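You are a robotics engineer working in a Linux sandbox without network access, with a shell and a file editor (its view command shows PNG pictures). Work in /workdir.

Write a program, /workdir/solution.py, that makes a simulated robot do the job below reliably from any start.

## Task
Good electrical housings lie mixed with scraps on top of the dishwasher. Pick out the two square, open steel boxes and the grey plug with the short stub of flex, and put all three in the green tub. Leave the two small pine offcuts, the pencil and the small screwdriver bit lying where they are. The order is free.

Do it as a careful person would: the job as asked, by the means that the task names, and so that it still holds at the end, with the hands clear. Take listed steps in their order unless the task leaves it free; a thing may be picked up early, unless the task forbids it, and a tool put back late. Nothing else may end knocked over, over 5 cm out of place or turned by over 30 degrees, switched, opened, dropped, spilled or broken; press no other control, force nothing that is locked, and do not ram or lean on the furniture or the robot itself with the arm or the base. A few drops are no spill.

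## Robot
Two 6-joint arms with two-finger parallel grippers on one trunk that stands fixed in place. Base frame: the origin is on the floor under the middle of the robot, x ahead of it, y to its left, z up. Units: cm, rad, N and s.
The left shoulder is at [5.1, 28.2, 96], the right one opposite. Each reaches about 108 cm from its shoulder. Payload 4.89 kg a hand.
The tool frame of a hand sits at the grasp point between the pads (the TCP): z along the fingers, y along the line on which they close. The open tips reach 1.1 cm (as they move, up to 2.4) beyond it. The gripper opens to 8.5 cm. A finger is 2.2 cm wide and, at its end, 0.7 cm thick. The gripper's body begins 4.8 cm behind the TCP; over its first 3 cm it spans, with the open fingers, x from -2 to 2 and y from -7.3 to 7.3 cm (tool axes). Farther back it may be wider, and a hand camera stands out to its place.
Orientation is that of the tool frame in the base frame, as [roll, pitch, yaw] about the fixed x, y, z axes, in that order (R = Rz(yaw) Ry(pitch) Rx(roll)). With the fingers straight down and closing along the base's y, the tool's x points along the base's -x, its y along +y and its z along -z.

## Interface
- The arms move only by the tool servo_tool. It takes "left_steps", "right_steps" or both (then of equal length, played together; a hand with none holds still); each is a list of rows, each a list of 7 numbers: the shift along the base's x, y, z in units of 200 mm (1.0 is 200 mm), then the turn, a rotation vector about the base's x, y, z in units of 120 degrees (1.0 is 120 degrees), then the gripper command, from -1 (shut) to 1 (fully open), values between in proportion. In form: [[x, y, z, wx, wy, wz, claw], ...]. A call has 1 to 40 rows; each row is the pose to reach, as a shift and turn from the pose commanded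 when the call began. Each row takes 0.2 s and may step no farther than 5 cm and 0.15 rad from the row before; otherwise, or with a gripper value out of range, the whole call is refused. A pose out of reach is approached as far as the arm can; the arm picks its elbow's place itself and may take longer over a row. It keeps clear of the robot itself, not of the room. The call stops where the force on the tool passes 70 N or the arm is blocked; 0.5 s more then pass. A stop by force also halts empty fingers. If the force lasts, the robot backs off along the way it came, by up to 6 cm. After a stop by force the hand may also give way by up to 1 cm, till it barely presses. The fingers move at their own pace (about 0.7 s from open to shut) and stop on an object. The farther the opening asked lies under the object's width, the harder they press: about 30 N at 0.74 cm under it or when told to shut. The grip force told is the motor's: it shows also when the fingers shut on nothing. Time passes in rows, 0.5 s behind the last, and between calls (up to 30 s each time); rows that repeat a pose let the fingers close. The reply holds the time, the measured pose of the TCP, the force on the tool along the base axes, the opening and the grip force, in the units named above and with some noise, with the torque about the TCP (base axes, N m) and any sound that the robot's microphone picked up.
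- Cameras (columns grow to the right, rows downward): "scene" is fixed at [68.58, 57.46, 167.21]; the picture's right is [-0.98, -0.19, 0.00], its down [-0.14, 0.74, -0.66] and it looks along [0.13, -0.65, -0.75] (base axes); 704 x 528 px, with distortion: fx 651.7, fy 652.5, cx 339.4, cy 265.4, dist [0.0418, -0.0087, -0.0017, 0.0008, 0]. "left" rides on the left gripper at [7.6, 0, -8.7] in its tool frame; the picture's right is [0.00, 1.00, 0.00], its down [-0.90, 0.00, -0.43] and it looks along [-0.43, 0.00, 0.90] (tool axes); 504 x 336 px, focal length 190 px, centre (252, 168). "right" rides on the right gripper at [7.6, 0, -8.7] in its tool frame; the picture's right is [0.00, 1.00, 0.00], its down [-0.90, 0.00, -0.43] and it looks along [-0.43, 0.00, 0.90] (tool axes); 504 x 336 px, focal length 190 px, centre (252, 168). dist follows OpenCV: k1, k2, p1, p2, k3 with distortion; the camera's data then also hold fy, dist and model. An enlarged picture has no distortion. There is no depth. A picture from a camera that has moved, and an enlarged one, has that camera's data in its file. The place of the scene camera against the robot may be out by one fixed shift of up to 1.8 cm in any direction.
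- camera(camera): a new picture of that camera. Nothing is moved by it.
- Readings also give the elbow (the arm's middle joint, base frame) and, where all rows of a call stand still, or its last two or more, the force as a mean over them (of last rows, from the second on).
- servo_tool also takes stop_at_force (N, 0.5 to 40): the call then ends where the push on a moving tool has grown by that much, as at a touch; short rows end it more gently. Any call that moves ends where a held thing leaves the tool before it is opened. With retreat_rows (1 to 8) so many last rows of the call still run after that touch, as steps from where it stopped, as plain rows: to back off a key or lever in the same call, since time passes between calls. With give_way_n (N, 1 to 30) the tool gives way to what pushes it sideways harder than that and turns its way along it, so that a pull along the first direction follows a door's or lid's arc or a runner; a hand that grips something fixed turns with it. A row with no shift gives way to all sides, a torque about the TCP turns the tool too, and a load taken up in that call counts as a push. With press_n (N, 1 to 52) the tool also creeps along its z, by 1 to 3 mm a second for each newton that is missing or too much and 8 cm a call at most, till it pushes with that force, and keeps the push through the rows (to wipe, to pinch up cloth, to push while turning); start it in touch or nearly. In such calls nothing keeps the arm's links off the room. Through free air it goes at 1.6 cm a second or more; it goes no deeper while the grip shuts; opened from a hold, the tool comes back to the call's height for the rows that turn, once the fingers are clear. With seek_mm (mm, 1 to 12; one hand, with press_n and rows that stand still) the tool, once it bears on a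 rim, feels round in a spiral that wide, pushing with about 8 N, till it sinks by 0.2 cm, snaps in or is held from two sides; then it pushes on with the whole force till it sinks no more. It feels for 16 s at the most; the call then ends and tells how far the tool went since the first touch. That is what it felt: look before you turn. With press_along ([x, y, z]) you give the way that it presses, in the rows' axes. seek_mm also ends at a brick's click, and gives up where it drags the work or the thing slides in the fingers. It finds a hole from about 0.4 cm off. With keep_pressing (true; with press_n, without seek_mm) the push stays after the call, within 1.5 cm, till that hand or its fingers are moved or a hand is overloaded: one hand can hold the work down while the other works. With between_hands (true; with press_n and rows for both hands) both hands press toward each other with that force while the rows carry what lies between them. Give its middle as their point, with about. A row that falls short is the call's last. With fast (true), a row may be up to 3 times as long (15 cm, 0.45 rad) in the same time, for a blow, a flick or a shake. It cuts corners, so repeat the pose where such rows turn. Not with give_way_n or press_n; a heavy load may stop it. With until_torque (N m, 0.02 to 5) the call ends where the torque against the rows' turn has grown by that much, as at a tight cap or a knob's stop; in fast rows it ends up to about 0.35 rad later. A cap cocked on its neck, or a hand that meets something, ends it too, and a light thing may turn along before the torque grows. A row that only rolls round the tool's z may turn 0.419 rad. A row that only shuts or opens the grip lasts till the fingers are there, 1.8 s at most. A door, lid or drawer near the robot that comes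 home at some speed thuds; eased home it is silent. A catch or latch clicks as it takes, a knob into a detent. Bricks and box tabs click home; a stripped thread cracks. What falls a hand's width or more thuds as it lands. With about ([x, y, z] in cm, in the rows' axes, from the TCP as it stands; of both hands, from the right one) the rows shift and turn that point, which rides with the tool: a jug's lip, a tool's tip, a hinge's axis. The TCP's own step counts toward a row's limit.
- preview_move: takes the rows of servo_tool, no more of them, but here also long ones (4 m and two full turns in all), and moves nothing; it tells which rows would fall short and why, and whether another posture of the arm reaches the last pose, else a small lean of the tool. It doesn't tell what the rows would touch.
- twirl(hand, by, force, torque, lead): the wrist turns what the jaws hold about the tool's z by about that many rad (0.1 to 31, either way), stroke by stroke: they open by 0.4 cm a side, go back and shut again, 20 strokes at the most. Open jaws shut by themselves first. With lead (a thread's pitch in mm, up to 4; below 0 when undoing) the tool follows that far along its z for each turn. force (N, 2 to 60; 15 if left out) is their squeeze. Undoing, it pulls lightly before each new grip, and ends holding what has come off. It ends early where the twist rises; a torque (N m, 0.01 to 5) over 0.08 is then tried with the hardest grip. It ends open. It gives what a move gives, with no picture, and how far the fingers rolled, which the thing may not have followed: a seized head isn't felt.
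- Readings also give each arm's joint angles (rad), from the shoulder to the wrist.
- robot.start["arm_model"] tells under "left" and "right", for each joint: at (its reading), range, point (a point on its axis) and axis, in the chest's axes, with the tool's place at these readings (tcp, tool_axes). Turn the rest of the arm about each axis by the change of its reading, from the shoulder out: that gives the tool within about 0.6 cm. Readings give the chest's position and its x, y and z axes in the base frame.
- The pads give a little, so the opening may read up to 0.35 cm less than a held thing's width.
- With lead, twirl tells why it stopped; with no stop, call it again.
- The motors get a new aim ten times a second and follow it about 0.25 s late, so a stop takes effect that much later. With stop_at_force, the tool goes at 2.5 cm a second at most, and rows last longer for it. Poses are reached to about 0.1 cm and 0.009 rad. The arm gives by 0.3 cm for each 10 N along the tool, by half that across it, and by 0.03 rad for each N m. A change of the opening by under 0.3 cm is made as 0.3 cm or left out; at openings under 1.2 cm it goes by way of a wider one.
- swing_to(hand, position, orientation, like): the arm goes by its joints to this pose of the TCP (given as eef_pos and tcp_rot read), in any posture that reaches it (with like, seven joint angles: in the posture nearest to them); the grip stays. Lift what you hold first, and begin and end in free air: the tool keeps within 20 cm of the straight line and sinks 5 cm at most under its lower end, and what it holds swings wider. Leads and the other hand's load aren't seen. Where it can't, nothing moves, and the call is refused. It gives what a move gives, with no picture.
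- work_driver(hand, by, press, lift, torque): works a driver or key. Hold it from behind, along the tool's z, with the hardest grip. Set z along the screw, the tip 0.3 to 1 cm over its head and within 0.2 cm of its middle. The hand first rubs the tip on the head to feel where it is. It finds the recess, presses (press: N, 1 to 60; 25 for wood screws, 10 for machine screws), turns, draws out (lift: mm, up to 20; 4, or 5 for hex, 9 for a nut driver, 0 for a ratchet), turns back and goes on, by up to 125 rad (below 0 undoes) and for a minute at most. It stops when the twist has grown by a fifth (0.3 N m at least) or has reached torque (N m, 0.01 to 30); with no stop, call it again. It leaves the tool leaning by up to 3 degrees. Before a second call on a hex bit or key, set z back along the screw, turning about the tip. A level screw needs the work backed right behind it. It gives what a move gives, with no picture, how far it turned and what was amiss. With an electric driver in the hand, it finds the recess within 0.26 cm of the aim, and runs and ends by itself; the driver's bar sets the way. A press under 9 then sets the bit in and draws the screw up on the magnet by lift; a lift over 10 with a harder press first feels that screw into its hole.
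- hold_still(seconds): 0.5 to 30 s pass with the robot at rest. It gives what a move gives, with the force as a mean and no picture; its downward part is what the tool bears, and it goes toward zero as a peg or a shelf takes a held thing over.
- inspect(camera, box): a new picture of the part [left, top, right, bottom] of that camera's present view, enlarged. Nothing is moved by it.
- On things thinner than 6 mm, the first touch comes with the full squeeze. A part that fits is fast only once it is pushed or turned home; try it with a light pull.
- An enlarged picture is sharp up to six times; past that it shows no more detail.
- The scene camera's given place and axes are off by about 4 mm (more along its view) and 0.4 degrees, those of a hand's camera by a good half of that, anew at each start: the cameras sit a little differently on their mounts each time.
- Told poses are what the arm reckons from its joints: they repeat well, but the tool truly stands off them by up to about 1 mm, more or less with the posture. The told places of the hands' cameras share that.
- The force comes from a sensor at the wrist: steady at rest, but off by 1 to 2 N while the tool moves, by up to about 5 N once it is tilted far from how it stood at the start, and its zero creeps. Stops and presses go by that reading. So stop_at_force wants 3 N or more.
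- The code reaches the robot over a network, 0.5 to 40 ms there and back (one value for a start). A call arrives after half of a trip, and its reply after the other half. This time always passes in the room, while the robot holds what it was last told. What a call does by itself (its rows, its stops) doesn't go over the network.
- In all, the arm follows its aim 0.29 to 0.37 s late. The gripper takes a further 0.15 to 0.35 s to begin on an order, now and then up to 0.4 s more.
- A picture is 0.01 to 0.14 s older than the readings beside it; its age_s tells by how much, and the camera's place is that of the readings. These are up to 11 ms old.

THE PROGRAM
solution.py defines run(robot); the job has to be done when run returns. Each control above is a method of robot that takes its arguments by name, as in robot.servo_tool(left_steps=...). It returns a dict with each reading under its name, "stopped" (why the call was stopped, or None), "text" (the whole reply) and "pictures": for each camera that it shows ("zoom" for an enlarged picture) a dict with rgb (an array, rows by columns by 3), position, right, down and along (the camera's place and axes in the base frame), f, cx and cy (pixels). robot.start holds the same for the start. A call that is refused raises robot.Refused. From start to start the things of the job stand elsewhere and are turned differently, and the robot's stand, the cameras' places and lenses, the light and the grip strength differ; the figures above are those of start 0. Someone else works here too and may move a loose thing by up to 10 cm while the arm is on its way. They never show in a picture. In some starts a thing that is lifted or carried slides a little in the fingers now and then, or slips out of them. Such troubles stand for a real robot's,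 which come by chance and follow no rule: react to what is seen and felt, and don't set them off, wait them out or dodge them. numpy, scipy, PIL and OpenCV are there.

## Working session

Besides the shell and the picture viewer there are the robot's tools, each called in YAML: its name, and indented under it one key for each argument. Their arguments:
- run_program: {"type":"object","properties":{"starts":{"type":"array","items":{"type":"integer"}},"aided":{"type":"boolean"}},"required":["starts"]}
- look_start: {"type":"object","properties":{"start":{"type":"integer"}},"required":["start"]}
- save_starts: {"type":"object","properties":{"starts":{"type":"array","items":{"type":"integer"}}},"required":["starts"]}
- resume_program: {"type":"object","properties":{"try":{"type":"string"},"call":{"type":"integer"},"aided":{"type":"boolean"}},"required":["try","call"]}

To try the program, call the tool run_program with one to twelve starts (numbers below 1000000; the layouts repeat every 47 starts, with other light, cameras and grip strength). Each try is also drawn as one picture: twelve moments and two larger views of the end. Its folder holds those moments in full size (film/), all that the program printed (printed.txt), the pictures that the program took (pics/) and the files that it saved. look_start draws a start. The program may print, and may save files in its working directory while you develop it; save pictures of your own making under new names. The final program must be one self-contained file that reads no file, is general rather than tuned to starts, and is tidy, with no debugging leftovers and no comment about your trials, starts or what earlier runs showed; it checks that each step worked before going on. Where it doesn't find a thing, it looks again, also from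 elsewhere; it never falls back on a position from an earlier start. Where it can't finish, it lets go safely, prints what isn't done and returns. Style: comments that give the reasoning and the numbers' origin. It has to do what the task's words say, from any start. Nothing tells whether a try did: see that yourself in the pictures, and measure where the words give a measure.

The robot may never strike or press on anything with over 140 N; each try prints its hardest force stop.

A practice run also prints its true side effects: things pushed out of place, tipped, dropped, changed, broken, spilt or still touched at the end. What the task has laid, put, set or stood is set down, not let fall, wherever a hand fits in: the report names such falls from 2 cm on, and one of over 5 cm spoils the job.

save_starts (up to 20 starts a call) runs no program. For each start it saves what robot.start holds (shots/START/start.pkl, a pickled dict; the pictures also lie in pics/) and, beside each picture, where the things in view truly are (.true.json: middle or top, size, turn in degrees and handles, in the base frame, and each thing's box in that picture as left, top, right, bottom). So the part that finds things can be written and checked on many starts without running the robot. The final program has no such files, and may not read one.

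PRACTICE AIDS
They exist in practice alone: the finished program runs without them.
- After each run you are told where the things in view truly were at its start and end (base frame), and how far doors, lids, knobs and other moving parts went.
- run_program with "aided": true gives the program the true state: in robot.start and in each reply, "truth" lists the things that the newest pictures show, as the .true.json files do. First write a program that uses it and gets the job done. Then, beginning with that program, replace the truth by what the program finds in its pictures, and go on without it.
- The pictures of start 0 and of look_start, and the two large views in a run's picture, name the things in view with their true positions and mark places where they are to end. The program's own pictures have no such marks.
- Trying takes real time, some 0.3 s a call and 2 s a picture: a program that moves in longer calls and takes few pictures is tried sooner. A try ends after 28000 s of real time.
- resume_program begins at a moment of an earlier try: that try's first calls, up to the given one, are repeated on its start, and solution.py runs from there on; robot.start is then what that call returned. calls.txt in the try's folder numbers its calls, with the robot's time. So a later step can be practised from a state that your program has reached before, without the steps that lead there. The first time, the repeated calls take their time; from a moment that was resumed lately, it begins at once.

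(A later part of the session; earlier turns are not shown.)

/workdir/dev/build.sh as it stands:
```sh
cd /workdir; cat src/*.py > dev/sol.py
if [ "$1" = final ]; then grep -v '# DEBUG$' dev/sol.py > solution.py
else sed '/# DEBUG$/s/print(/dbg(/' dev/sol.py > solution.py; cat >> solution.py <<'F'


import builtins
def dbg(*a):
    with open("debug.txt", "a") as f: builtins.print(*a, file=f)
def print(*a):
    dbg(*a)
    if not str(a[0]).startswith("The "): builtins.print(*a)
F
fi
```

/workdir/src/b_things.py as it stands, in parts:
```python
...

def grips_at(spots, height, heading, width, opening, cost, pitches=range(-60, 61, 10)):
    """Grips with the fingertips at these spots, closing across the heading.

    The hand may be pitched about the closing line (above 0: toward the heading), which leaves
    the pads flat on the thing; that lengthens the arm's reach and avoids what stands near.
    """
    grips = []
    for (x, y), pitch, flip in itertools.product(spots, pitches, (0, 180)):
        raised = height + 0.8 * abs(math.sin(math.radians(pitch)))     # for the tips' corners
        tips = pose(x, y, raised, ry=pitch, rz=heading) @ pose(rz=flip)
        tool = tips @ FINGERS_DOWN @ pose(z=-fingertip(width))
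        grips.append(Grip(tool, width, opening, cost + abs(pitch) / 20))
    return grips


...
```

```bash
cd /workdir; cat src/c_vision.py
```

```text
# ---------------------------------------------------------------------------- seeing

class View:
    """One picture of a hand camera, and which of its pixels the robot does not cover."""

    def __init__(self, picture, covering):
        self.picture = picture
        rgb = picture["rgb"].astype(np.float32)
        self.log = np.log(rgb + 15)     # contrasts then do not depend on the exposure
        red, green, blue = np.moveaxis(cv2.GaussianBlur(rgb, (0, 0), 1.0), 2, 0)
        self.green = (green - np.maximum(red, blue) > 0.3 * green + 3).astype(np.float32)
        self.open = np.pad(np.ones_like(self.green[1:-1, 1:-1]), 1)     # nothing beyond the border
        self.hide(covering)

    def hide(self, solids):
        """Leave out the pixels of these solids, and a rim round them."""
        for solid in solids:
            self.open *= cv2.dilate(self.shadow(solid), np.ones((11, 11))) == 0

    def project(self, points):
        """Pixel coordinates; what lies behind the camera goes far out of the picture."""
        picture = self.picture
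        rays = points - picture["position"]
        scale = picture["f"] / np.maximum(rays @ picture["along"], 0.5)
        return np.stack([picture["cx"] - 0.5 + scale * (rays @ picture["right"]),
                         picture["cy"] - 0.5 + scale * (rays @ picture["down"])], -1)

    def shadow(self, points):
        """The pixels that a convex solid covers."""
        mask = np.zeros(self.green.shape, np.uint8)
        hull = cv2.convexHull(np.round(16 * self.project(points)).astype(np.int32))
        cv2.fillConvexPoly(mask, hull, 255, cv2.LINE_AA, shift=4)
        return mask.astype(np.float32) / 255

    def flatten(self, image, frame, half, scale):
        """An image of this view as it lies on a frame's xy plane: rows along x, columns along y."""
        x, y = np.meshgrid(*[np.arange(-n, n + 1) / scale for n in half], indexing="ij")
        pixels = self.project(apply(frame, np.dstack([x, y, 0 * x]))).astype(np.float32)
        return cv2.remap(image, pixels, None, cv2.INTER_LINEAR, borderMode=cv2.BORDER_REPLICATE)


def blur(image, sigma):
    return cv2.GaussianBlur(image, (0, 0), sigma)


def cue_maps(views, frame, half, scale):
    """How strongly each cue shows on a plane, from 0 to 1, over the views that see the spot.

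    What truly lies on the plane falls on the same spot in all views; all else is thinned out.
    """
    sums, seen = {}, 0.0
    for view in views:
        usable = view.flatten(view.open * (1 - view.green), frame, half, scale) > 0.99
        weight = cv2.erode(usable.astype(np.float32), np.ones((3, 3)), iterations=scale // 3)
        colour = blur(view.flatten(view.log, frame, half, scale), 0.08 * scale)
        grey = colour.mean(axis=2)
        # Edges as the doubled angle of the gradient, so that both flanks of a rim add up.
        dx, dy = (slope * scale for slope in np.gradient(grey))
        xx, yy, xy = (blur(product, 0.12 * scale) for product in (dx * dx, dy * dy, dx * dy))
        energy = xx + yy + 0.35 ** 2    # the top's mottling stays under a slope of 0.35 a cm
        around = blur(grey * weight, 1.5 * scale) / (blur(weight, 1.5 * scale) + 1e-4)
        wider = blur(grey * weight, 4.0 * scale) / (blur(weight, 4.0 * scale) + 1e-4)
        yellow = (colour[..., 0] + colour[..., 1]) / 2 - colour[..., 2]
        cues = {"edge": ((xx - yy) + 2j * xy) / energy,
                "dark": np.clip((around - grey) / 0.4, 0, 1),
                "pale": np.clip(0.3 + (grey - wider) / 0.4, 0, 1) * (yellow < 0.25),
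                "brass": np.clip((yellow - 0.15) / 0.35, 0, 1)}
        for name, cue in cues.items():
            sums[name] = sums.get(name, 0) + weight * cue
        seen = seen + weight
    cues = {name: total / np.maximum(seen, 1) for name, total in sums.items()}
    return {**cues, "unseen": np.maximum(1 - seen, 0)}


def match(views, marks, frame, span, yaws, scale, unseen=0.0):
    """Slide and turn marks over a frame's xy plane, within +-span.

    Gives the best score at each place, and a function from a place's index to its pose.  The
    score is a geometric mean, so every mark has to show, not only a few strong ones.  Parts
    that no view sees score as given by "unseen".
    """
    span = np.round(np.multiply(span, scale)).astype(int)
    border = int(scale * max(np.linalg.norm(mark.corners, axis=1).max() for mark in marks)) + 2
    maps = {height: cue_maps(views, frame @ pose(z=height), span + border, scale)
            for height in {mark.height for mark in marks}}
    lines = [trace(mark.corners, max(0.5, math.dist(*mark.corners[:2]) / 12)) for mark in marks]
    scores = np.ones((len(yaws), *(2 * span + 1)), np.float32)
    for score, yaw in zip(scores, yaws):
        turn = pose(rz=yaw)[:2, :2]
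        for mark, line in zip(marks, lines):
            cue = maps[mark.height][mark.cue]
            if mark.cue == "edge":
                along = complex(*turn @ (line[-1] - line[0]))
                cue = -(cue * np.complex64((abs(along) / along) ** 2)).real
            cue = cue + unseen * maps[mark.height]["unseen"]
            spots = np.round(scale * line @ turn.T).astype(int) + border
            total = sum(cue[i:i + score.shape[0], j:j + score.shape[1]] for i, j in spots)
            score *= np.maximum(total / len(line), 0.04) ** (1 / len(marks))

    def pose_at(index):
        return frame @ pose(*(np.array(index) - span) / scale,
                            rz=yaws[scores[:, index[0], index[1]].argmax()])
    return scores.max(axis=0), pose_at


def peak(scores):
    return np.unravel_index(scores.argmax(), scores.shape)


def refine(views, kind, frame, unseen=0.0):
    """The thing near this pose, to a millimetre and a degree."""
    scores, pose_at = match(views, kind.marks, frame, (0.8, 0.8), range(-6, 7), 10, unseen)
    return Thing(kind, pose_at(peak(scores)), float(scores.max()))


def find_again(view, kind, frame):
    """The thing within 2 cm and 20 degrees of this pose; the fingers may cover some of it."""
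    scores, pose_at = match([view], kind.marks, frame, (2, 2), range(-15, 16, 5), 5, 0.4)
    return refine([view], kind, pose_at(peak(scores)), 0.4)


def find_bay(views):
    """The frame of the dishwasher's top, which the robot faces from about 70 cm, or None."""
    scores, pose_at = match(views, BAY_MARKS, pose(70, 0, TOP), (14, 16), np.arange(-6, 7, 1.0), 4)
    return pose_at(peak(scores)) if scores.max() > 0.2 else None


def find_things(views, kind, frame, span, count):
    """The best few places for a kind of thing."""
    scores, pose_at = match(views, kind.marks, frame, span, np.arange(0, kind.symmetry, 5), 5)
    found = []
    for _ in range(count):
        i, j = peak(scores)
        found.append(refine(views, kind, pose_at((i, j))))
        scores[max(i - 15, 0):i + 16, max(j - 15, 0):j + 16] = 0
    return found


def patches(mask, scale, height):
    """The blots of a flattened mask as solids of this height, without specks under 1 cm across."""
    outlines, _ = cv2.findContours(mask.astype(np.uint8), cv2.RETR_EXTERNAL,
                                   cv2.CHAIN_APPROX_SIMPLE)
    middle = (np.array(mask.shape) - 1) / 2
    return [np.insert((outline[:, 0, ::-1] - middle) / scale, 2, height, axis=1)
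            for outline in outlines if cv2.minEnclosingCircle(outline)[1] > 0.5 * scale]


def find_scraps(views, bay):
    """Whatever shows outlines or the colour of pine on the top, as solids."""
    frame = bay @ pose(*BAY_MIDDLE)
    cues = cue_maps(views, frame @ pose(z=SCRAP_HEIGHT / 2), (5 * (BAY_HALF - 2)).astype(int), 5)
    mask = (np.abs(cues["edge"]) > 0.4) | (cues["brass"] > 0.5)
    return [apply(frame, solid) for solid in patches(mask, 5, SCRAP_HEIGHT)]


@functools.lru_cache(maxsize=None)
def tub_corners():
    """The tub's hull: the foot, then the mouth, with the corners rounded by 1 cm."""
    ways = np.array([(math.cos(a), math.sin(a)) for a in np.radians(np.arange(15, 360, 30))])
    return np.array([(*(np.sign(way) * (TUB_HALF - 1 - inset) + way), z)
                     for z, inset in ((0, 0.4), (TUB_HEIGHT, 0)) for way in ways])


def tub_misfit(views, tub):
    """How badly the tub at this pose explains the green in the views: 0 is perfect."""
    hull = apply(tub, tub_corners())
    core = apply(tub, tub_corners() * [0.85, 0.8, 0.6])     # may be too dark, or hold things
    wrong, green = 0.0, 2000.0
    for view in views:
        expected = view.shadow(hull)
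        missed = np.maximum(expected - view.green, 0) * (1 - 0.7 * view.shadow(core))
        wrong += ((missed + np.maximum(view.green - expected, 0)) * view.open).sum()
        green += (view.green * view.open).sum()
    return wrong / green


def tub_unmoved(view, tub):
    """Whether a view agrees with the tub's pose, give or take the error of the cameras."""
    shifts = itertools.product((-0.7, 0, 0.7), repeat=2)
    return min(tub_misfit([view], pose(x, y) @ tub) for x, y in shifts) < 0.3


def find_tub(views, around):
    """The pose at which the tub's hull best covers the green pixels, or None."""
    def misfit(place):
        return tub_misfit(views, pose(place[0], place[1], TOP, rz=5 * place[2]))

    if sum((view.green * view.open).sum() for view in views) < 2000:
        return None
    # Every view that sees the middle of the tub sees green there.
    middle = around @ pose(z=TUB_HEIGHT / 2)
    votes = sum(view.flatten((2 * view.green - 1) * view.open, middle, (35, 35), 1)
                for view in views)
    x, y, _ = apply(middle, [[*np.subtract(peak(blur(votes, 4)), 35), 0]])[0]
    fits = [optimize.minimize(misfit, start, method="Nelder-Mead", options={
                "initial_simplex": np.vstack([start, start + 3 * np.eye(3)]),
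                "xatol": 0.05, "fatol": 1e-3})
            for start in np.array([(x, y, yaw / 5) for yaw in (0, 45, 90, 135)])]
    best = min(fits, key=lambda fit: fit.fun)
    return pose(best.x[0], best.x[1], TOP, rz=5 * best.x[2]) if best.fun < 0.35 else None


def tub_contents(view, tub):
    """The red in the tub's inside, which has next to none of its own, and what lies there."""
    half = (5 * (TUB_HALF - TUB_WALL)).astype(int)
    frame = tub @ pose(z=TUB_WALL + BOX_HEIGHT)
    colours = blur(view.flatten(view.picture["rgb"].astype(np.float32), frame, half, 5), 1.5)
    seen = view.flatten(view.open, frame, half, 5) > 0.99
    grey = seen & (colours[..., 0] > 0.65 * (colours[..., 1] + 8))
    # A box's rim mirrors the green, so the box is wider than its grey patch.
    solids = patches(ndimage.binary_dilation(grey, iterations=2), 5, TUB_WALL + BOX_HEIGHT)
    return np.log(15 + seen * colours[..., 0]), solids
```

```bash
cd /workdir; cat src/d_plan.py
```

```text
# ---------------------------------------------------------------------------- planning
# A "place" is a pose of the tool as six numbers: x, y, z, its lean from the vertical (a
# rotation vector about x and y) and its yaw.  The yaw follows the last joint, so a straight
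# line between two places never winds that joint past its end.

MAP_CORNER, MAP_CELL, MAP_SIZE = np.array([0.0, -100.0]), 0.2, (800, 1000)
CEILING = 135.0     # no way over the top needs to be higher than this
HOVER = 10.5        # from this far back the camera sees a thing whole beside the fingers
APPROACH = np.array([pose(z=-back) for back in np.linspace(0, HOVER, 8)])
HEADROOM = 2.5      # under a travelling hand; allows for a load that has slid down a little
STRAIGHT_IN = 5.0   # the last part of the way into the tub, in which the hand does not turn


class Room:
    """A map of how high everything stands, each convex solid widened by a margin."""

    def __init__(self, solids, margin, floor=TOP):
        self.margin = margin
        self.height = np.full(MAP_SIZE, floor, np.float32)
        for solid in sorted(solids, key=lambda solid: solid[:, 2].max()):
            cells = np.rint((solid[:, :2] - MAP_CORNER) / MAP_CELL)
            outline = cv2.convexHull(cells[:, ::-1].astype(np.int32, order="C"))
            top = max(float(solid[:, 2].max()), floor)
            cv2.fillConvexPoly(self.height, outline, top)
            cv2.polylines(self.height, [outline], True, top, round(2 * margin / MAP_CELL))

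    def lift(self, frames, points):
        """How far each frame must rise for its points to be clear; below 0 if they are."""
        points = np.c_[points, np.ones(len(points))].T.astype(np.float32)
        x, y, z = (frames[..., axis, :].astype(np.float32) @ points for axis in range(3))
        row, column = (np.rint((along - corner) / MAP_CELL).astype(np.int32)
                       for along, corner in zip((x, y), MAP_CORNER.tolist()))
        return (self.height.take(row * MAP_SIZE[1] + column, mode="clip") - z).max(axis=-1)

    def wrist_lift(self, joints, radius=WRIST_RADIUS):
        """The same for the wrist: a disc under each joint, as wide and as low as its housing."""
        frames = np.tile(np.eye(4), (*joints.shape[:-1], 1, 1))
        frames[..., :3, 3] = joints
        disc = ring(radius - self.margin, -radius, 12)
        return self.lift(frames, disc).max(axis=-1)


def compose(places):
    """Tool poses from places."""
    places = np.atleast_2d(places)
    turns = (Rotation.from_rotvec(np.radians(places[:, 3:] * [1, 1, 0]))
             * Rotation.from_rotvec(np.radians(places[:, 3:] * [0, 0, 1])))
    tools = np.tile(FINGERS_DOWN, (len(places), 1, 1))
    tools[:, :3, :3] = turns.as_matrix() @ FINGERS_DOWN[:3, :3]
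    tools[:, :3, 3] = places[:, :3]
    return tools


def decompose(arm, tool):
    """The place of a tool pose."""
    axis = np.cross([0, 0, -1], tool[:3, 2])
    sine = np.linalg.norm(axis)
    lean = axis * math.atan2(sine, -tool[2, 2]) / max(sine, 1e-9)
    upright = Rotation.from_rotvec(-lean).as_matrix() @ tool[:3, :3]
    yaw = math.degrees(math.atan2(-upright[1, 0], -upright[0, 0]))
    twist = posture(arm, tool)[1]
    return np.array([*tool[:3, 3], *np.degrees(lean[:2]), twist + (yaw - twist + 180) % 360 - 180])


def posture(arm, tools):
    """For tool poses: the reach to spare, the last joint's angle, and the wrist's three joints."""
    across, along = tools[..., :3, 0], tools[..., :3, 2]
    last = tools[..., :3, 3] - TOOL_LENGTH * along
    x, y = np.moveaxis(last[..., :2] - BASE[arm], -1, 0)
    azimuth = np.arctan2(y, x) - INWARD[arm] * np.arcsin(WRIST_ASIDE / np.hypot(x, y))
    aside = np.stack([-np.sin(azimuth), np.cos(azimuth), 0 * azimuth], -1)
    ahead = np.cross(along, aside)
    ahead /= np.linalg.norm(ahead, axis=-1, keepdims=True)
    middle = last - WRIST_AHEAD * ahead
    first = middle - INWARD[arm] * WRIST_ASIDE * aside
    spare = ARM_LENGTH - REACH_RESERVE - np.linalg.norm(first - [*BASE[arm], SHOULDER_Z], axis=-1)
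    twist = np.arctan2((np.cross(ahead, across) * along).sum(-1), -(ahead * across).sum(-1))
    return spare, np.degrees(twist), np.stack([first, middle, last], -2)


def fits(arm, tools, points, room):
    """Which tool poses the arm reaches with its wrist and these points of the hand clear."""
    spare, twist, joints = posture(arm, tools)
    return ((spare >= 0) & (np.abs(twist) <= MAX_TWIST) & (room.wrist_lift(joints) <= 0)
            & (room.lift(tools, points) <= 0))


def outward_lean(arm, spots):
    """The lean by one degree that points the fingers away from the arm's base."""
    outward = spots[..., :2] - BASE[arm]
    return outward[..., ::-1] * [1, -1] / np.linalg.norm(outward, axis=-1, keepdims=True)


def within_reach(arm, places):
    """The places, with the hand leaning back toward the robot wherever the arm is too short."""
    places = np.array(places, float)
    for _ in range(120):
        short = posture(arm, compose(places))[0] < -0.1
        if not short.any():
            return places
        places[short, 3:5] += 0.5 * outward_lean(arm, places[short])
    raise Setback(f"the way leads out of the {arm} arm's reach")


def paced(places, step, turn):
    """Places along a polyline, at most this many cm and degrees apart."""
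    places = np.asarray(places, float)
    changes = np.diff(places, axis=0)
    times = np.maximum(np.linalg.norm(changes[:, :3], axis=1) / step,
                       np.linalg.norm(changes[:, 3:], axis=1) / turn)
    times = np.r_[0, np.cumsum(times + 1e-6)]
    ticks = np.linspace(0, times[-1], math.ceil(times[-1]) + 1)
    return np.stack([np.interp(ticks, times, column) for column in places.T], axis=1)


def route(arm, start, goal, points, room):
    """Places from one to another: up, across no higher than what lies between asks, and down."""
    for detour in (0, 8, 16):       # what cannot be passed over is passed on the robot's side
        places = paced([start, (start + goal) / 2 - [detour, 0, 0, 0, 0, 0], goal], 1.2, 5.0)
        for _ in range(2):          # a higher hand has to lean more, and may then need more height
            tools = compose(within_reach(arm, places))
            # The ends were chosen with the wrist's full margin; on the way it may use some.
            needed = places[:, 2] + np.maximum(
                room.lift(tools, points) + HEADROOM,
                room.wrist_lift(posture(arm, tools)[2], WRIST_RADIUS - 1))
            hump = np.minimum(np.maximum.accumulate(needed),
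                              np.maximum.accumulate(needed[::-1])[::-1])
            places[:, 2] = np.clip(places[:, 2], hump, CEILING)
        if places[:, 2].max() < CEILING:
            return np.vstack([places, goal])
    raise Setback("there is no clear way for the hand")


def grip_fits(arm, frame, grip, room):
    """Whether the hand can come straight in to a grip on a thing at this pose, and shut."""
    approach = frame @ grip.tool @ APPROACH
    return (fits(arm, approach[0], hand_points(grip.width), room)
            and fits(arm, approach, hand_points(grip.opening), room).all())


def lowest_release(arm, kind, grip, tub, room, keep_free):
    """The tool pose that holds a thing lowest in the tub.

    The hand only fits with its fingers closing along the tub, and mostly has to lean to reach
    it.  For each spot, lean and yaw of the hand the map tells how deep it gets.  The cost is the
    thing's height, with small additions for holding it level, away from the long walls, and so
    that a length of the floor stays free for the next.
    """
    load = apply(np.linalg.inv(grip.tool), np.vstack(kind.parts))
    body = load[:len(kind.parts[0])].mean(axis=0)
    hand = np.vstack([hand_points(grip.width), hand_points(grip.release)])
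    inside = TUB_HALF - TUB_WALL - room.margin

    def settle(trials):
        trials = np.atleast_2d(trials.T)
        tools = compose(np.c_[np.zeros((len(trials), 3)), trials[:, 2:]])
        spots = apply(tub, trials[:, :3] * [1, 1, 0])
        tools[:, :2, 3] = (spots - apply(tools, [body])[:, 0])[:, :2]
        tools[:, 2, 3] = np.maximum(room.lift(tools, hand) + 0.3, room.lift(tools, load))
        return tools

    def judge(trials):
        """By how much each trial breaks the limits of the arm and the tub, and its cost."""
        tools = settle(trials)
        spare, twist, joints = posture(arm, pose(z=STRAIGHT_IN) @ tools)
        x, y, _ = np.moveaxis(apply(np.linalg.inv(tub) @ tools, load), -1, 0)
        length, width = np.abs(x).max(axis=1), np.abs(y).max(axis=1)
        breach = sum(np.maximum(excess, 0) for excess in (
            -spare, (np.abs(twist) - MAX_TWIST) / 5, room.wrist_lift(joints) + STRAIGHT_IN,
            length - inside[0], width - inside[1]))
        tilt = np.degrees(np.arccos(np.clip(tools[:, 2, :3] @ grip.tool[2, :3], -1, 1)))
        free = inside[0] + np.maximum(x.min(axis=1), -x.max(axis=1))
        return breach, (apply(tools, [body])[:, 0, 2] + 20 * breach
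                        + 0.02 * tilt + 0.1 * np.maximum(tilt - 40, 0)
                        + 0.5 * np.maximum(width - inside[1] + 1, 0)
                        + 0.4 * np.maximum(keep_free - free, 0))

    searches = [optimize.differential_evolution(
                    lambda trials: judge(trials)[1],
                    [(-5, 5), (-3, 3), (-50, 50), (-60, 20), yaws], popsize=14, maxiter=100,
                    tol=0, atol=0.03, vectorized=True, updating="deferred", polish=False, seed=0)
                for yaws in ((-180, -60), (-60, 60), (60, 180))]
    best = min(searches, key=lambda search: search.fun)
    if judge(best.x)[0][0] > 0.2:
        raise Setback(f"the {kind.name} cannot be held over the tub")
    return settle(best.x)[0]


def viewpoint(arm, target, height, points, room):
    """A tool pose whose camera looks down on a point from this height, as steeply as it can."""
    lean = outward_lean(arm, target)
    trials = np.array(list(itertools.product(range(0, 31, 2), (0, 3, 6), range(0, 51, 5),
                                             range(-180, 180, 20))), float)
    back, extra, angle, yaw = trials.T
    cameras = target + np.c_[np.outer(back, lean[::-1] * [1, -1]), height + extra]
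    tools = compose(np.c_[cameras, np.outer(angle, lean), yaw])
    tools[:, :3, 3] -= tools[:, :3, :3] @ CAMERA
    # The picture is wide, but free of the fingers only for 25 degrees either side of a ray
    # that leans toward them by 9.
    x, y, z = np.einsum("nij,ni->jn", tools[:, :3, :3], target - cameras)
    upward, sideways = np.degrees(np.arctan2(x, z)) + 9, np.degrees(np.arctan2(y, z))
    costs = (back + extra + np.maximum(np.abs(upward) - 6, 0) + np.abs(yaw) / 90
             + 0.5 * np.maximum(np.abs(sideways) - 20, 0) + 1000 * (posture(arm, tools)[0] < 0))
    for index in np.argsort(costs)[:1000]:
        if fits(arm, tools[index], points + [0, 0, HEADROOM], room):
            return tools[index]
    raise Setback("there is no place to look from")


def free_spot(arm, thing, grip, taker, bay, solids):
    """A pose on the top at which one arm can lay a thing and another grip it well, or None."""
    frames = np.array([bay @ pose(x, y) for x in range(4, 44, 2) for y in range(-26, 26, 2)])
    frames = (frames[:, None] @ [pose(rz=yaw) for yaw in range(0, 360, 20)]).reshape(-1, 4, 4)
    spare, twist, _ = posture(arm, frames @ grip.tool)
    # Up to 84 cm from its base an arm reaches with upright fingers, also a hand's height up.
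    distance = np.linalg.norm(frames[:, :2, 3] - BASE[taker], axis=1).clip(84)
    costs = (distance + 0.3 * np.linalg.norm(frames[:, :2, 3] - thing.pose[:2, 3], axis=1)
             + 0.02 * np.abs(twist - posture(arm, thing.pose @ grip.tool)[1]))
    underside = np.vstack(thing.kind.parts + [[(0, 0, 0)]]) * [1, 1, 0] + [0, 0, 0.1]
    for margin, effort in ((3.0, 0.0), (1.5, 0.0), (1.5, 1.0), (0.6, 1.5)):
        easy = [other for other in thing.kind.grips if other.cost <= thing.kind.least_cost + effort]
        room = Room(solids, min(margin, 1.2))
        free = (Room(solids, margin).lift(frames, underside) <= 0) & (spare >= 0) & (distance < 100)
        for frame in frames[free][np.argsort(costs[free])]:
            if (grip_fits(arm, frame, grip, room)
                    and any(grip_fits(taker, frame, other, room) for other in easy)):
                return frame
    return None
```

```bash
cd /workdir; head -c 29000 src/e_job.py
```

```text
# ---------------------------------------------------------------------------- moving

TOUCH = 4.0         # above the force sensor's noise in motion, and far too little to harm
FREE_STEP, LOADED_STEP, NEAR_STEP, TOUCH_STEP = 4.0, 2.0, 0.5, 0.2      # cm a row
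TURN_STEP = 6.0     # a row may turn by 8.6 degrees
CALL_ROWS = 24      # so that one call turns by less than half a turn


class Hand:
    """One arm: its moves, its camera and what it holds."""

    def __init__(self, robot, arm):
        self.robot, self.arm, self.reading = robot, arm, robot.start
        self.opening = FULL_OPENING
        self.kind = self.grip = None
        self.rest = pose(48, -25 * INWARD[arm], 118) @ FINGERS_DOWN     # in front of the top

    def read(self, name):
        return self.reading[f"{self.arm}_{name}"]

    @property
    def tool(self):
        tool = pose(*self.read("eef_pos"))
        tool[:3, :3] = Rotation.from_euler("xyz", self.read("tcp_rot")).as_matrix()
        return tool

    @property
    def load(self):
        """The held thing's solids in the tool frame."""
        parts = self.kind.parts if self.kind else []
        return [apply(np.linalg.inv(self.grip.tool), part) for part in parts]

    @property
    def bulk(self):
        """All that travels with the tool, whatever the opening."""
        return np.vstack([hand_points(0), hand_points(FULL_OPENING), *self.load])

    def play(self, tools, **guard):
        """Send tool poses as rows; gives the reason for a stop, or None."""
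        start, claw = self.tool, 2 * self.opening / FULL_OPENING - 1
        shifts = (tools[:, :3, 3] - start[:3, 3]) / 20
        turns = Rotation.from_matrix(tools[:, :3, :3] @ start[:3, :3].T).as_rotvec()
        rows = np.c_[shifts, np.degrees(turns) / 120, np.full(len(tools), claw)].tolist()
        try:
            self.reading = self.robot.servo_tool(**{f"{self.arm}_steps": rows}, **guard)
        except self.robot.Refused as refusal:
            print("  REFUSED", np.round(gap(start, tools[0]), 1), np.round(rows[0], 3), np.round(decompose(self.arm, start)), np.round(decompose(self.arm, tools[0])))  # DEBUG
            raise Setback(f"a move was refused ({refusal})") from refusal
        stopped = self.reading["stopped"]
        print("  LAG", self.arm, np.round(gap(self.tool, tools[-1]), 1), len(tools), np.round(decompose(self.arm, tools[0])), np.round(decompose(self.arm, tools[-1])), np.round(decompose(self.arm, self.tool)), self.read("joint angles"), self.reading["text"][:300]) if not stopped and (gap(self.tool, tools[-1])[0] > 0.5 or gap(self.tool, tools[-1])[1] > 1.2) else 0  # DEBUG
        if self.kind and (self.read("width") < self.grip.width / 2
                          or "left the tool" in (stopped or "")):
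            print("  slip", np.round(start[:3, 3]), np.round(self.tool[:3, 3]), self.read("width"), stopped, self.reading.get("sound"))  # DEBUG
            name, self.kind = self.kind.name, None
            raise Setback(f"the {name} slipped from the {self.arm} hand")
        return stopped

    def follow(self, places, step, **guard):
        """Move through places at so many cm a row; gives the reason for a stop, or None."""
        here = decompose(self.arm, self.tool)
        path = within_reach(self.arm, paced(np.vstack([here, places]), 0.5, 2.0)[1:])
        tools = compose(paced(np.vstack([here, path]), step, TURN_STEP)[1:])
        for first in range(0, len(tools), CALL_ROWS):
            rows = tools[first:first + CALL_ROWS]
            stopped = self.play(np.array([*rows, rows[-1]]), **guard)   # to let the arm settle
            if stopped:
                return stopped
        return None

    def go(self, places, step):
        """Move through free air."""
        stopped = self.follow(places, step)
        if stopped or gap(self.tool, compose(places)[-1])[0] > 1.0:
            raise Setback(f"the {self.arm} hand did not get where it was sent ({stopped})")

    def straight(self, tool, step):
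        self.go(decompose(self.arm, tool), step)

    def feel(self, tool, step):
        """Move straight to a pose, but only till something is touched; tells whether it was."""
        return bool(self.follow(decompose(self.arm, tool), step, stop_at_force=TOUCH))

    def set_opening(self, opening):
        self.opening = opening
        self.play(np.array([self.tool] * 3))

    def let_go(self):
        self.kind = None
        self.set_opening(self.grip.release)

    def look(self, box=None):
        """A view of the hand's camera; with a box, of that part enlarged."""
        if box is None:
            picture = self.robot.camera(camera=self.arm)["pictures"][self.arm]
        else:
            picture = self.robot.inspect(camera=self.arm, box=box)["pictures"]["zoom"]
        covering = finger_parts(self.read("width")) + self.load
        return View(picture, [apply(self.tool, part) for part in covering])

    def look_at(self, point, radius):
        """An enlarged view of a ball round a point."""
        camera = self.tool @ pose(*CAMERA) @ CAMERA_AXES
        x, y, depth = apply(np.linalg.inv(camera), [point])[0]
        half = np.array([1.5, 1]) * min(PICTURE_HALF[1], FOCAL_LENGTH * radius / depth)
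        middle = np.clip(PICTURE_HALF + FOCAL_LENGTH * np.array([x, y]) / depth,
                         half, 2 * PICTURE_HALF - half)
        return self.look([int(edge) for edge in (*(middle - half), *(middle + half))])


# ---------------------------------------------------------------------------- the job

WANTED = ["box", "box", "plug"]     # the light plug goes in last, on top
LIKELY, POSSIBLE, CONFIRMED = 0.45, 0.33, 0.5       # scores; a clear match is above 0.6
EASY_GRIP = 1.7     # above a kind's cheapest grip: pitched by 20 degrees and tight, no worse
MOVED = 9.0         # with the margin for travel, more than anything gets moved by others
TUB_MARGIN = 0.6    # to the tub's walls: twice the error of a hand camera's place
MAX_STEPS, MAX_SETBACKS = 60, 10    # in all, and in a row
# x, y (toward the arm's own side), z and lean of the TCP, for the front and the back of the top.
SURVEY_PLACES = np.array([(72, 17, 116, 4), (88, 14, 113, 22)])


class Job:
    def __init__(self, robot):
        self.hands = [Hand(robot, arm) for arm in ("right", "left")]
        self.bay = self.tub = self.inside = None
        self.things, self.scraps, self.contents = [], [], []
        self.missing = list(WANTED)         # what is not yet in the tub
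        self.carried = None                 # the thing picked up last, as it lay, till it is in
        self.failures = collections.Counter()       # of each grip
        self.setbacks = 0                   # since the last thing went into the tub
        self.searches = 0
        self.surveyed = False

    # ------------------------------------------------------------------ getting about

    def solids(self, but=None):
        solids = [solid for thing in self.things if thing is not but for solid in thing.solids]
        if self.bay is not None:
            solids += furniture(self.bay)
        if self.tub is not None:
            solids += tub_solids(self.tub) + [apply(self.tub, part) for part in self.contents]
        return solids

    def travel_room(self):
        """The room with wide margins; the tub may have been moved since it was last seen."""
        solids = self.solids()
        if self.tub is not None:
            solids.append(apply(self.tub, tub_corners() * [*(1 + MOVED / TUB_HALF), 1]))
        return Room(solids, 2.0, TOP + SCRAP_HEIGHT)

    def travel(self, hand, goal):
        """Take a hand somewhere, after the other one has left the top."""
        for other in self.hands:
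            if other is not hand and goal is not hand.rest and gap(other.tool, other.rest)[0] > 10:
                self.travel(other, other.rest)
        ends = [decompose(hand.arm, tool) for tool in (hand.tool, goal)]
        hand.go(route(hand.arm, *ends, hand.bulk, self.travel_room()),
                LOADED_STEP if hand.kind else FREE_STEP)

    def nearest_hand(self, point):
        return min(self.hands, key=lambda hand: math.dist(BASE[hand.arm], point[:2]))

    @property
    def placer(self):
        """The hand that reaches into the tub."""
        return self.nearest_hand(self.tub[:3, 3])

    # ------------------------------------------------------------------ looking

    def look_down(self, hand, point, height, radius):
        self.travel(hand, viewpoint(hand.arm, point, height, hand.bulk, self.travel_room()))
        return hand.look_at(point, radius)

    def survey(self):
        """Find everything anew, from two places over each half of the top."""
        views = []
        shift = [(0, 0, 0, 0), (-5, -6, 4, 4), (3, 3, 2, 5)][self.setbacks // 2 % 3]
        for hand in self.hands:
            hand.opening, inward = FULL_OPENING, INWARD[hand.arm]
            for x, y, z, lean in SURVEY_PLACES + shift:
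                self.travel(hand, pose(x, -inward * y, z, ry=-lean) @ FINGERS_DOWN)
                # The part of the picture above the fingers, toward the middle of the top.
                views.append(hand.look([84 + 30 * inward, 0, 420 + 30 * inward, 224]))
        if self.bay is None:
            self.bay = find_bay(views)
        if self.bay is None:
            raise Setback("the dishwasher's top is not seen")
        middle = self.bay @ pose(*BAY_MIDDLE)
        if not self.locate_tub(views, middle):
            raise Setback("the tub is not seen")
        self.things = []
        self.note_things(views, middle, BAY_HALF, LIKELY)
        for view in views:
            view.hide([apply(self.tub, tub_corners())]
                      + [solid for thing in self.things for solid in thing.solids])
        self.scraps = find_scraps(views, self.bay)
        self.surveyed = True

    def search(self):
        """Look steeply down on each quarter of the top, for what the survey has not shown."""
        self.searches += 1
        for spot in ((35, 13), (12, 13), (12, -14), (35, -14)):
            frame = self.bay @ pose(*spot)
            hand = self.nearest_hand(frame[:3, 3])
            view = self.look_down(hand, frame[:3, 3], 27 + 5 * self.searches, 22)
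            self.note_things([view], frame, (15, 16), LIKELY if self.searches == 1 else POSSIBLE)
            if self.things:
                return

    def on_top(self, name):
        return sum(thing.kind.name == name for thing in self.things)

    def note_things(self, views, frame, span, least_score):
        """Add what the views show on the top; unusual ways of lying count for what is missing."""
        for view in views:
            view.hide([apply(self.tub, tub_corners()[12:])])    # its mouth: that is done with
        found = [thing for name, (usual, *others) in KINDS.items()
                 for kind in [usual] + (others if name in self.missing else [])
                 for thing in find_things(views, kind, frame, span, WANTED.count(name) + 1)]
        # The pale bracket and the rails can look like a part of a thing; none lies in them.
        fixed = Room(furniture(self.bay)[1:] + tub_solids(self.tub), 0.5)
        found = [thing for thing in found if fixed.lift(thing.pose, [(0, 0, 0)]) < 0.1]
        print("  found", [(t.kind.name[0] + str(KINDS[t.kind.name].index(t.kind)), round(t.score, 2), *np.round(t.pose[:2, 3]).astype(int).tolist()) for t in found if t.score > 0.3])  # DEBUG
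        # A box that shows its lugs is upright, though its rim alone may score higher.
        found.sort(key=lambda thing: 0.1 * thing.kind.least_cost - thing.score)
        for thing in found:
            name = thing.kind.name
            if (thing.score > least_score and self.on_top(name) < WANTED.count(name)
                    and all(gap(thing.pose, other.pose)[0] > 4 for other in self.things)):
                self.things.append(thing)
                self.missing += [name] * (self.on_top(name) - self.missing.count(name))
        base = BASE[self.placer.arm]
        self.things.sort(key=lambda thing: (WANTED.index(thing.kind.name),
                                            math.dist(thing.pose[:2, 3], base)))

    def locate_tub(self, views, around):
        """Update the tub's pose; its two ends look alike, so they keep their names."""
        tub = find_tub(views, around)
        if tub is not None:
            turned = self.tub is not None and gap(tub, self.tub)[1] > 90
            self.tub = tub @ pose(rz=180) if turned else tub
            print("  tub", np.round(tub[:2, 3], 1), round(tub_misfit(views, tub), 2))  # DEBUG
        return tub is not None

    def look_at_tub(self, hand):
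        """Measure the tub from straight above."""
        for height, radius in ((18, 15), (22, 25), (18, 15)):
            before = self.tub
            view = self.look_down(hand, apply(before, [(0, 0, TUB_HEIGHT)])[0], height, radius)
            if self.locate_tub([view], before) and gap(self.tub, before)[0] < 2.5:
                return view
        raise Setback("the tub is not where it stood")

    def look_into_tub(self):
        """Note what lies in the tub; gives the square cm that have changed since last time."""
        self.placer.opening = FULL_OPENING
        view = self.look_at_tub(self.placer)
        before, (self.inside, self.contents) = self.inside, tub_contents(view, self.tub)
        change = 0 if before is None else (np.abs(self.inside - before) > 0.3).sum() / 25
        print("  inside", len(self.contents), change)  # DEBUG
        return change

    # ------------------------------------------------------------------ handling

    def best_grip(self, hand, thing):
        """The cheapest grip that fits, and its cost; a tight fit and past failures add to it."""
        solids = self.solids(but=thing)
        # A scrap may be only a shadow, and the fingers feel their way; so it forbids no grip.
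        rooms = {0.0: Room(solids + self.scraps, 1.2), 0.6: Room(solids + self.scraps, 0.5),
                 2.5: Room(solids, 0.5), 4.0: Room(solids, 0.1)}
        best, least = None, math.inf
        for grip in thing.kind.grips:
            twist = posture(hand.arm, thing.pose @ grip.tool)[1]
            cost = grip.cost + 0.4 * self.failures[grip] + abs(twist) / 2000
            for extra, room in rooms.items():
                if cost + extra < least and grip_fits(hand.arm, thing.pose, grip, room):
                    best, least = grip, cost + extra
        return best, least

    def pick(self, hand, thing, grip):
        """Grip a thing and lift it off; False if from close by the grip proves not to fit."""
        name, hand.opening = thing.kind.name, grip.opening
        self.travel(hand, thing.pose @ grip.tool @ pose(z=-HOVER))
        view = hand.look_at(thing.pose[:3, 3], 12)
        seen = find_again(view, thing.kind, thing.pose)
        print("  close", name, round(seen.score, 2), np.round(seen.pose[:2, 3], 1), np.round(gap(seen.pose, thing.pose), 1), "tub", round(tub_misfit([view], self.tub), 2))  # DEBUG
        self.failures[grip] += 1    # taken back when the thing has been set down
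        if seen.score < CONFIRMED:
            raise Setback(f"the {name} is not where it lay")
        if not tub_unmoved(view, self.tub):
            raise Setback("the tub is not where it stood")
        thing.pose = seen.pose
        if not grip_fits(hand.arm, thing.pose, grip, Room(self.solids(but=thing), 0.1)):
            return False
        goal = thing.pose @ grip.tool
        hand.straight(goal @ pose(z=-6), LOADED_STEP)
        hand.feel(goal, NEAR_STEP)
        trouble = f"the fingers met something on the way to the {name}"
        if gap(hand.tool, goal)[0] < 0.7:
            hand.set_opening(0)
            print("  shut", hand.read("width"), hand.read("finger_force"), hand.read("wrist_force"))  # DEBUG
            if max(grip.width - 0.6, grip.width / 2) < hand.read("width") < grip.width + 0.6:
                self.things.remove(thing)
                hand.kind, hand.grip, self.carried = thing.kind, grip, thing
                hand.straight(pose(z=2) @ hand.tool, NEAR_STEP)
                return True
            hand.set_opening(grip.opening)
            trouble = f"the fingers did not close on the {name}"
        hand.straight(goal @ pose(z=-HOVER), LOADED_STEP)
        raise Setback(trouble)

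    def lay_down(self, hand, frame):
        """Lay the held thing on the top at this pose."""
        thing, goal = Thing(hand.kind, frame, 1.0), frame @ hand.grip.tool
        self.travel(hand, pose(z=SCRAP_HEIGHT + HEADROOM) @ goal)
        hand.feel(pose(z=-0.3) @ goal, TOUCH_STEP)
        print("  laid", np.round(frame[:2, 3], 1), round(hand.tool[2, 3] - goal[2, 3], 2), hand.read("wrist_force"))  # DEBUG
        hand.let_go()
        self.things.insert(0, thing)
        hand.straight(hand.tool @ pose(z=-HOVER), LOADED_STEP)
        return thing

    def plan_release(self, hand, kind, grip, margin):
        keep_free = 2 * BOX_HALF + margin if self.missing.count("box") > 1 else 0
        return lowest_release(hand.arm, kind, grip, self.tub, Room(self.solids(), margin), keep_free)

    def put_in_tub(self, hand, goal):
        """Lower the held thing into the tub by feel; after a miss, try again with more room."""
        kind, margin, steady = hand.kind, TUB_MARGIN, False
        pile = TOP + TUB_WALL + BOX_HEIGHT * (len(WANTED) - len(self.missing))
        for _ in range(5):
            depth = goal[2, 3] - apply(goal, np.vstack(hand.load))[:, 2].min()
            entry = decompose(hand.arm, goal)
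            entry[2] = TOP + TUB_HEIGHT + HEADROOM + depth
            self.travel(hand, compose(within_reach(hand.arm, [entry]))[0])
            print("  entry", round(float(tub_misfit([hand.look()], self.tub)), 2))  # DEBUG
            if steady or tub_unmoved(hand.look(), self.tub):
                above = pose(z=STRAIGHT_IN) @ goal
                touched = hand.feel(above, NEAR_STEP) or hand.feel(goal, TOUCH_STEP)
                print("  in tub lowest", round(goal[2, 3] - depth - TOP - TUB_WALL, 1), "short", round(hand.tool[2, 3] - goal[2, 3], 1), touched, np.round(decompose(hand.arm, goal)), hand.read("wrist_force"))  # DEBUG
                # A touch counts if it comes near the planned depth or on what is already in.
                arrived = not touched or hand.tool[2, 3] < max(goal[2, 3], pile + depth) + 1.8
                if arrived:
                    hand.let_go()
                way_out = [decompose(hand.arm, above)] if hand.tool[2, 3] < above[2, 3] else []
                hand.go(way_out + [entry], 1.0)
                if arrived:
                    return
                margin += 0.3
            before = self.tub
            self.look_at_tub(hand)
            steady = gap(self.tub, before)[0] < 1.5
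            goal = self.plan_release(hand, kind, hand.grip, margin)
        raise Setback(f"the {kind.name} does not go into the tub")

    def choose(self, thing, relayed):
        """The hand and the grip for a thing, and a spot to lay it on if it has to change grips."""
        options = {hand: self.best_grip(hand, thing) for hand in self.hands}
        handiest = min(options, key=lambda hand: options[hand][1])
        grip = options[handiest][0]
        print("  choose", thing.kind.name, [round(options[hand][1], 2) for hand in self.hands])  # DEBUG
        if grip is None:
            raise Setback(f"no hand can grip the {thing.kind.name}")
        own_grip, cost = options[self.placer]
        if own_grip is None or (not relayed and cost > thing.kind.least_cost + EASY_GRIP):
            spot = free_spot(handiest.arm, thing, grip, self.placer.arm, self.bay,
                             self.solids(but=thing) + self.scraps)
            if spot is not None or own_grip is None:
                return handiest, grip, spot
        return self.placer, own_grip, None

    def fetch(self, thing):
        """Bring a thing into the tub, by way of a free spot if the placing hand needs that."""
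        name, relayed = thing.kind.name, False
        for _ in range(5):
            hand, grip, spot = self.choose(thing, relayed)
            goal = self.plan_release(hand, thing.kind, grip, TUB_MARGIN) if spot is None else None
            if not self.pick(hand, thing, grip):
                continue
            if spot is None:
                self.put_in_tub(hand, goal)
                self.failures[grip] -= 1
                self.look_into_tub()
                if not self.contents:
                    raise Setback(f"the {name} is not seen in the tub")
                self.tick_off(name)
                return
            thing, relayed = self.lay_down(hand, spot), True
            self.failures[grip] -= 1
        raise Setback(f"the {name} does not come to lie where it can be gripped well")

    def tick_off(self, name):
        print(f"The {name} is in the tub.")
        self.missing.remove(name)
        self.carried, self.setbacks = None, 0

    def step(self):
        """Do the next part of the job; tells whether there is nothing more to try."""
        holder = next((hand for hand in self.hands if hand.kind), None)
        if holder:
            self.lay_down(holder, self.carried.pose)
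        elif not self.surveyed:
            self.survey()
            name = self.carried and self.carried.kind.name
            if self.on_top(name) < self.missing.count(name) and self.look_into_tub() > 12:
                self.tick_off(name)     # it left the hand over the tub
        elif self.inside is None:
            self.look_into_tub()
        elif self.things:
            # A thing that keeps giving trouble must not hold up the others.
            self.fetch(self.things[self.setbacks // 3 % len(self.things)])
            self.surveyed = bool(self.things)   # at the end, see that nothing is left
        elif self.missing and self.searches < 3:
            self.search()
        else:
            return True
        return False

    def withdraw(self):
        """Put down whatever is still held, and take the hands away."""
        for hand in sorted(self.hands, key=lambda hand: hand.kind is None):
            try:
                if hand.kind:
                    try:
                        self.lay_down(hand, self.carried.pose)
                    except Setback:
                        hand.feel(pose(z=TOP - hand.tool[2, 3]) @ hand.tool, TOUCH_STEP)
                        hand.let_go()
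                hand.opening = FULL_OPENING
                self.travel(hand, hand.rest)
            except Setback as setback:
                print(f"While withdrawing, {setback}.")


def run(robot):
    job = Job(robot)
    for _ in range(MAX_STEPS):
        try:
            if job.setbacks >= MAX_SETBACKS or job.step():
                break
        except Setback as setback:
            print(f"Looking again, as {setback}.")
            job.setbacks += 1
            job.surveyed = False
    job.withdraw()
    if job.missing:
        print("Not done. Not known to be in the tub: " + ", ".join(job.missing) + ".")
    else:
        print("Both boxes and the plug are in the tub.")
```

```bash
cd /workdir; sed -i 's/pitches=range(-60, 61, 10)/pitches=range(-50, 51, 10)/' src/b_things.py; bash dev/build.sh; cat dev/dry.py; cat dev/mc2.py; ls runs | tail -8
```

```text
# kinematic dry run of the planner, with perception replaced by the truth
import sol,io,contextlib,traceback
from p1 import *
bays=pickle.load(open('/workdir/dev/bays.pkl','rb'))
class Robot:
    class Refused(Exception): pass
    def __init__(s):
        s.T={a:pose(50,-25*INWARD[a],118)@FINGERS_DOWN for a in BASE}; s.w={a:8.5 for a in BASE}; s.start=s.state(); s.rows=0; s.job=None; s.hits=[]
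    def state(s):
        d={'stopped':None}
        for a in BASE: d.update({a+'_eef_pos':s.T[a][:3,3].tolist(),a+'_tcp_rot':Rotation.from_matrix(s.T[a][:3,:3]).as_euler('xyz').tolist(),a+'_width':s.w[a],a+'_finger_force':0,a+'_wrist_force':0})
        return d
    def servo_tool(s,left_steps=None,right_steps=None,stop_at_force=None):
        a='left' if left_steps else 'right'; rows=np.array(left_steps or right_steps); T0=s.T[a]; prev=T0
        h=[h for h in s.job.hands if h.arm==a][0]
        s.w[a]=max((rows[-1,6]+1)/2*8.5,s.cur.width if rows[-1,6]<-.99 else 0)
        for r in rows:
            T=np.eye(4); T[:3,:3]=Rotation.from_rotvec(np.radians(r[3:6]*120)).as_matrix()@T0[:3,:3]; T[:3,3]=T0[:3,3]+20*r[:3]
            d,an=gap(T,prev)
            if d>5 or an>8.59: raise s.Refused(f'{d} {an}')
            sp,tw,j=posture(a,T)
            if sp<-.7 or abs(tw)>172: s.hits.append(('reach',round(float(sp),1),round(float(tw))))
            l=s.room.lift(T,hand_points(round(s.w[a],1))); w=s.room.wrist_lift(j)
            if l>.05 or 1<w<50: s.hits.append(('hit',round(float(l),1),round(float(w),1),np.round(T[:3,3]).tolist()))
            prev=T
        s.T[a]=prev; s.rows+=len(rows)+3; return s.state()
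def dry(bay,tub,things,verbose=False):
    R=Robot(); J=Job(R); R.job=J; R.room=Room(furniture(bay)+tub_solids(tub),.1); log=[]; inside=[]
    def survey():
        for hand in J.hands:
            hand.opening=8.5
            for x,y,z,lean in SURVEY_PLACES: J.travel(hand,pose(x,-INWARD[hand.arm]*y,z,ry=-lean)@FINGERS_DOWN)
        if J.bay is None: J.things=things
        J.bay,J.tub,J.surveyed=bay,tub,True
    J.survey=survey; J.locate_tub=lambda v,a:True
    sol.Hand.look=lambda s,box=None:None
    sol.tub_misfit=lambda v,t:0; sol.find_again=lambda v,k,f:Thing(k,f,1)
    sol.tub_contents=lambda v,t:(np.zeros(1),list(inside))
    pick=J.pick
    def p(hand,thing,grip): R.cur=grip; log.append(f'{hand.arm[0]}{grip.cost:.1f}'); return pick(hand,thing,grip)
    J.pick=p; put=J.put_in_tub
    def q(hand,goal):
        k=hand.kind; T=np.linalg.inv(tub)@goal@np.linalg.inv(hand.grip.tool); m=apply(T,[k.parts[0].mean(0)])[0]
        low=apply(T,np.vstack(k.parts))[:,2].min()-.4
        put(hand,goal); log.append(f'[{k.name[0]} {low:.1f}]')
        inside.append(apply(pose(m[0],m[1],.4,rz=np.degrees(np.arctan2(T[1,0],T[0,0]))),k.parts[0]))
    J.put_in_tub=q
    with contextlib.redirect_stdout(sys.stdout if verbose else io.StringIO()):
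        for _ in range(30):
            try:
                if J.step(): break
            except Setback as e:
                if verbose: traceback.print_exc()
                log.append(f'<{e}>'); J.setbacks+=1; J.surveyed=False
                if J.setbacks>=int(2+5*(len(J.things)>1)): break
        J.withdraw()
    return J.missing,' '.join(log),R.hits[:3],R.rows
def make(s,seed=None):
    tr=layout(s); bay=bays[s]; tub=tr['tub'][0]; things=[Thing(KINDS[n][0],f,1) for n in ('box','plug') for f in tr[n]]
    if seed is not None:
        rng=np.random.default_rng(seed)
        def jig(T):
            r,a=10*rng.random()**.5,rng.uniform(0,2*np.pi); return pose(r*np.cos(a),r*np.sin(a))@T@pose(rz=rng.uniform(0,360))
        F=furniture(bay); R=Room(F,.5)
        while 1:
            t=jig(tub)
            if R.lift(t,tub_corners())<=.01 and np.hypot(*(t[:2,3]-BASE['left']))<107: tub=t; break
        F=F+[apply(tub,tub_corners())]
        for th in things:
            R=Room(F,.3)
            while 1:
                t=jig(th.pose)
                if R.lift(t,np.vstack(th.kind.parts))<=.01: th.pose=t; break
            F=F+th.solids
    return bay,tub,things
if __name__=='__main__':
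    for a in sys.argv[1:]:
        s,*seed=map(int,a.rstrip('v').split(':')); t0=time.time()
        bay,tub,things=make(s,*seed); where=' '.join(f'{t.pose[0,3]:.0f},{t.pose[1,3]:.0f}' for t in things)
        m,log,hits,rows=dry(bay,tub,things,a[-1]=='v')
        print('FAIL' if m else 'ok  ',a,f'tub {tub[0,3]:.0f},{tub[1,3]:.0f}',where if m else '',log,hits or '',f'{time.time()-t0:.0f}s',flush=True)
from dry import *
rng=np.random.default_rng(int(sys.argv[1])); hist=collections.Counter()
for it in range(int(sys.argv[2])):
    s=rng.integers(20); tub=layout(s)['tub'][0]; bay=bays[s]; F=furniture(bay)
    hull=[apply(tub,tub_corners())]; R=Room(F+hull,.1); N=Room(hull,3,)
    rooms={sl:Room(F+tub_solids(tub@np.diag([*(1-sl/TUB_HALF),1,1])),.1) for sl in (0,1,1.8)}
    for name in KINDS:
        k=KINDS[name][0]; P=np.vstack(k.parts)
        while 1:
            fr=pose(*(tub[:2,3]+rng.uniform(-20,20,2)),TOP,rz=rng.uniform(0,360))
            if fr[0,3]<tub[0,3]+2 and R.lift(fr,P)<=.01 and N.lift(fr,P)>1: break
        ok=next((sl for sl,room in rooms.items() if any(grip_fits(a,fr,g,room) for g in k.grips for a in BASE)),None)
        hist[name,ok]+=1
        if ok is None: print(name,np.round(np.linalg.inv(bay)@fr[:,3])[:2],np.round(fr[:2,3]),'tub',np.round(np.linalg.inv(tub)@fr[:,3])[:2],flush=True)
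print(sorted(hist.items(),key=str))
017_start8
017_start9
018_start48
018_start49
018_start50
018_start54
018_start57
019_start50
```

```bash
cd /workdir/dev; export OMP_NUM_THREADS=1; (python dry.py 0 1 2 3 4 5 6 7 8 9 > /tmp/d1.txt 2>&1 &) ; python dry.py 10 11 12 13 14 15 16 17 18 19 > /tmp/d2.txt 2>&1; sleep 20; cat /tmp/d1.txt /tmp/d2.txt
```

```text
ok   0 tub 102,17  l0.0 [b 0.0] r0.5 l0.0 [b 1.2] l0.5 [p 3.5]  9s
ok   1 tub 93,10  l0.0 [b 0.3] l1.5 [b 1.0] l0.5 [p 3.5]  7s
ok   2 tub 100,16  l0.0 [b 0.0] r1.0 l0.0 [b 1.0] l0.0 [p 3.5]  8s
ok   3 tub 92,15  l0.0 [b -0.0] r0.0 l0.0 [b 2.2] l0.0 [p 3.5]  8s
ok   4 tub 104,17  l0.0 [b 0.0] r0.5 l0.0 [b 3.5] l0.5 [p 4.8]  7s
ok   5 tub 89,13  l0.0 [b -0.0] r0.0 l0.0 [b 2.7] r4.0 l0.0 [p 3.5]  8s
ok   6 tub 101,20  l0.0 [b -0.0] r0.0 l0.0 [b 1.1] l0.0 [p 3.5]  9s
ok   7 tub 98,13  l0.0 [b -0.0] l1.0 [b 2.5] l0.5 [p 3.5]  7s
ok   8 tub 95,16  l0.0 [b -0.0] l1.0 [b 3.5] l1.5 [p 3.5]  7s
ok   9 tub 87,12  l0.0 [b -0.0] r0.0 l0.0 [b 1.7] l1.0 [p 3.5]  7s
ok   10 tub 90,13  l0.0 [b 0.0] r0.5 l0.0 [b 2.8] l0.5 [p 3.5]  9s
ok   11 tub 93,-0  l0.5 r0.0 [b -0.0] r0.0 [b 1.4] r0.0 [p 3.5]  10s
ok   12 tub 106,17  l0.0 [b 1.7] r0.5 l0.0 [b 3.5] l1.0 [p 4.6]  10s
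ok   13 tub 98,7  l0.0 [b 0.1] r0.0 l0.0 [b 2.6] l1.0 [p 4.3]  8s
ok   14 tub 95,11  l0.0 [b -0.0] r0.0 l0.0 [b 3.5] l0.0 [p 3.5]  7s
ok   15 tub 100,16  l0.0 [b 0.0] r0.5 l0.0 [b 2.4] l0.5 [p 3.4]  8s
ok   16 tub 100,17  l0.0 [b -0.0] r3.0 l0.0 [b 2.5] l4.0 l0.0 [p 3.5]  10s
ok   17 tub 102,17  l0.0 [b 0.0] r0.5 l0.0 [b 2.6] l1.5 [p 3.5]  8s
ok   18 tub 94,12  l0.0 [b 0.0] r0.0 l0.0 [b 2.6] l1.0 [p 3.5]  8s
ok   19 tub 102,15  l0.0 [b 0.2] l1.5 [b 4.0] r2.5 l0.0 [p 3.5]  8s
```

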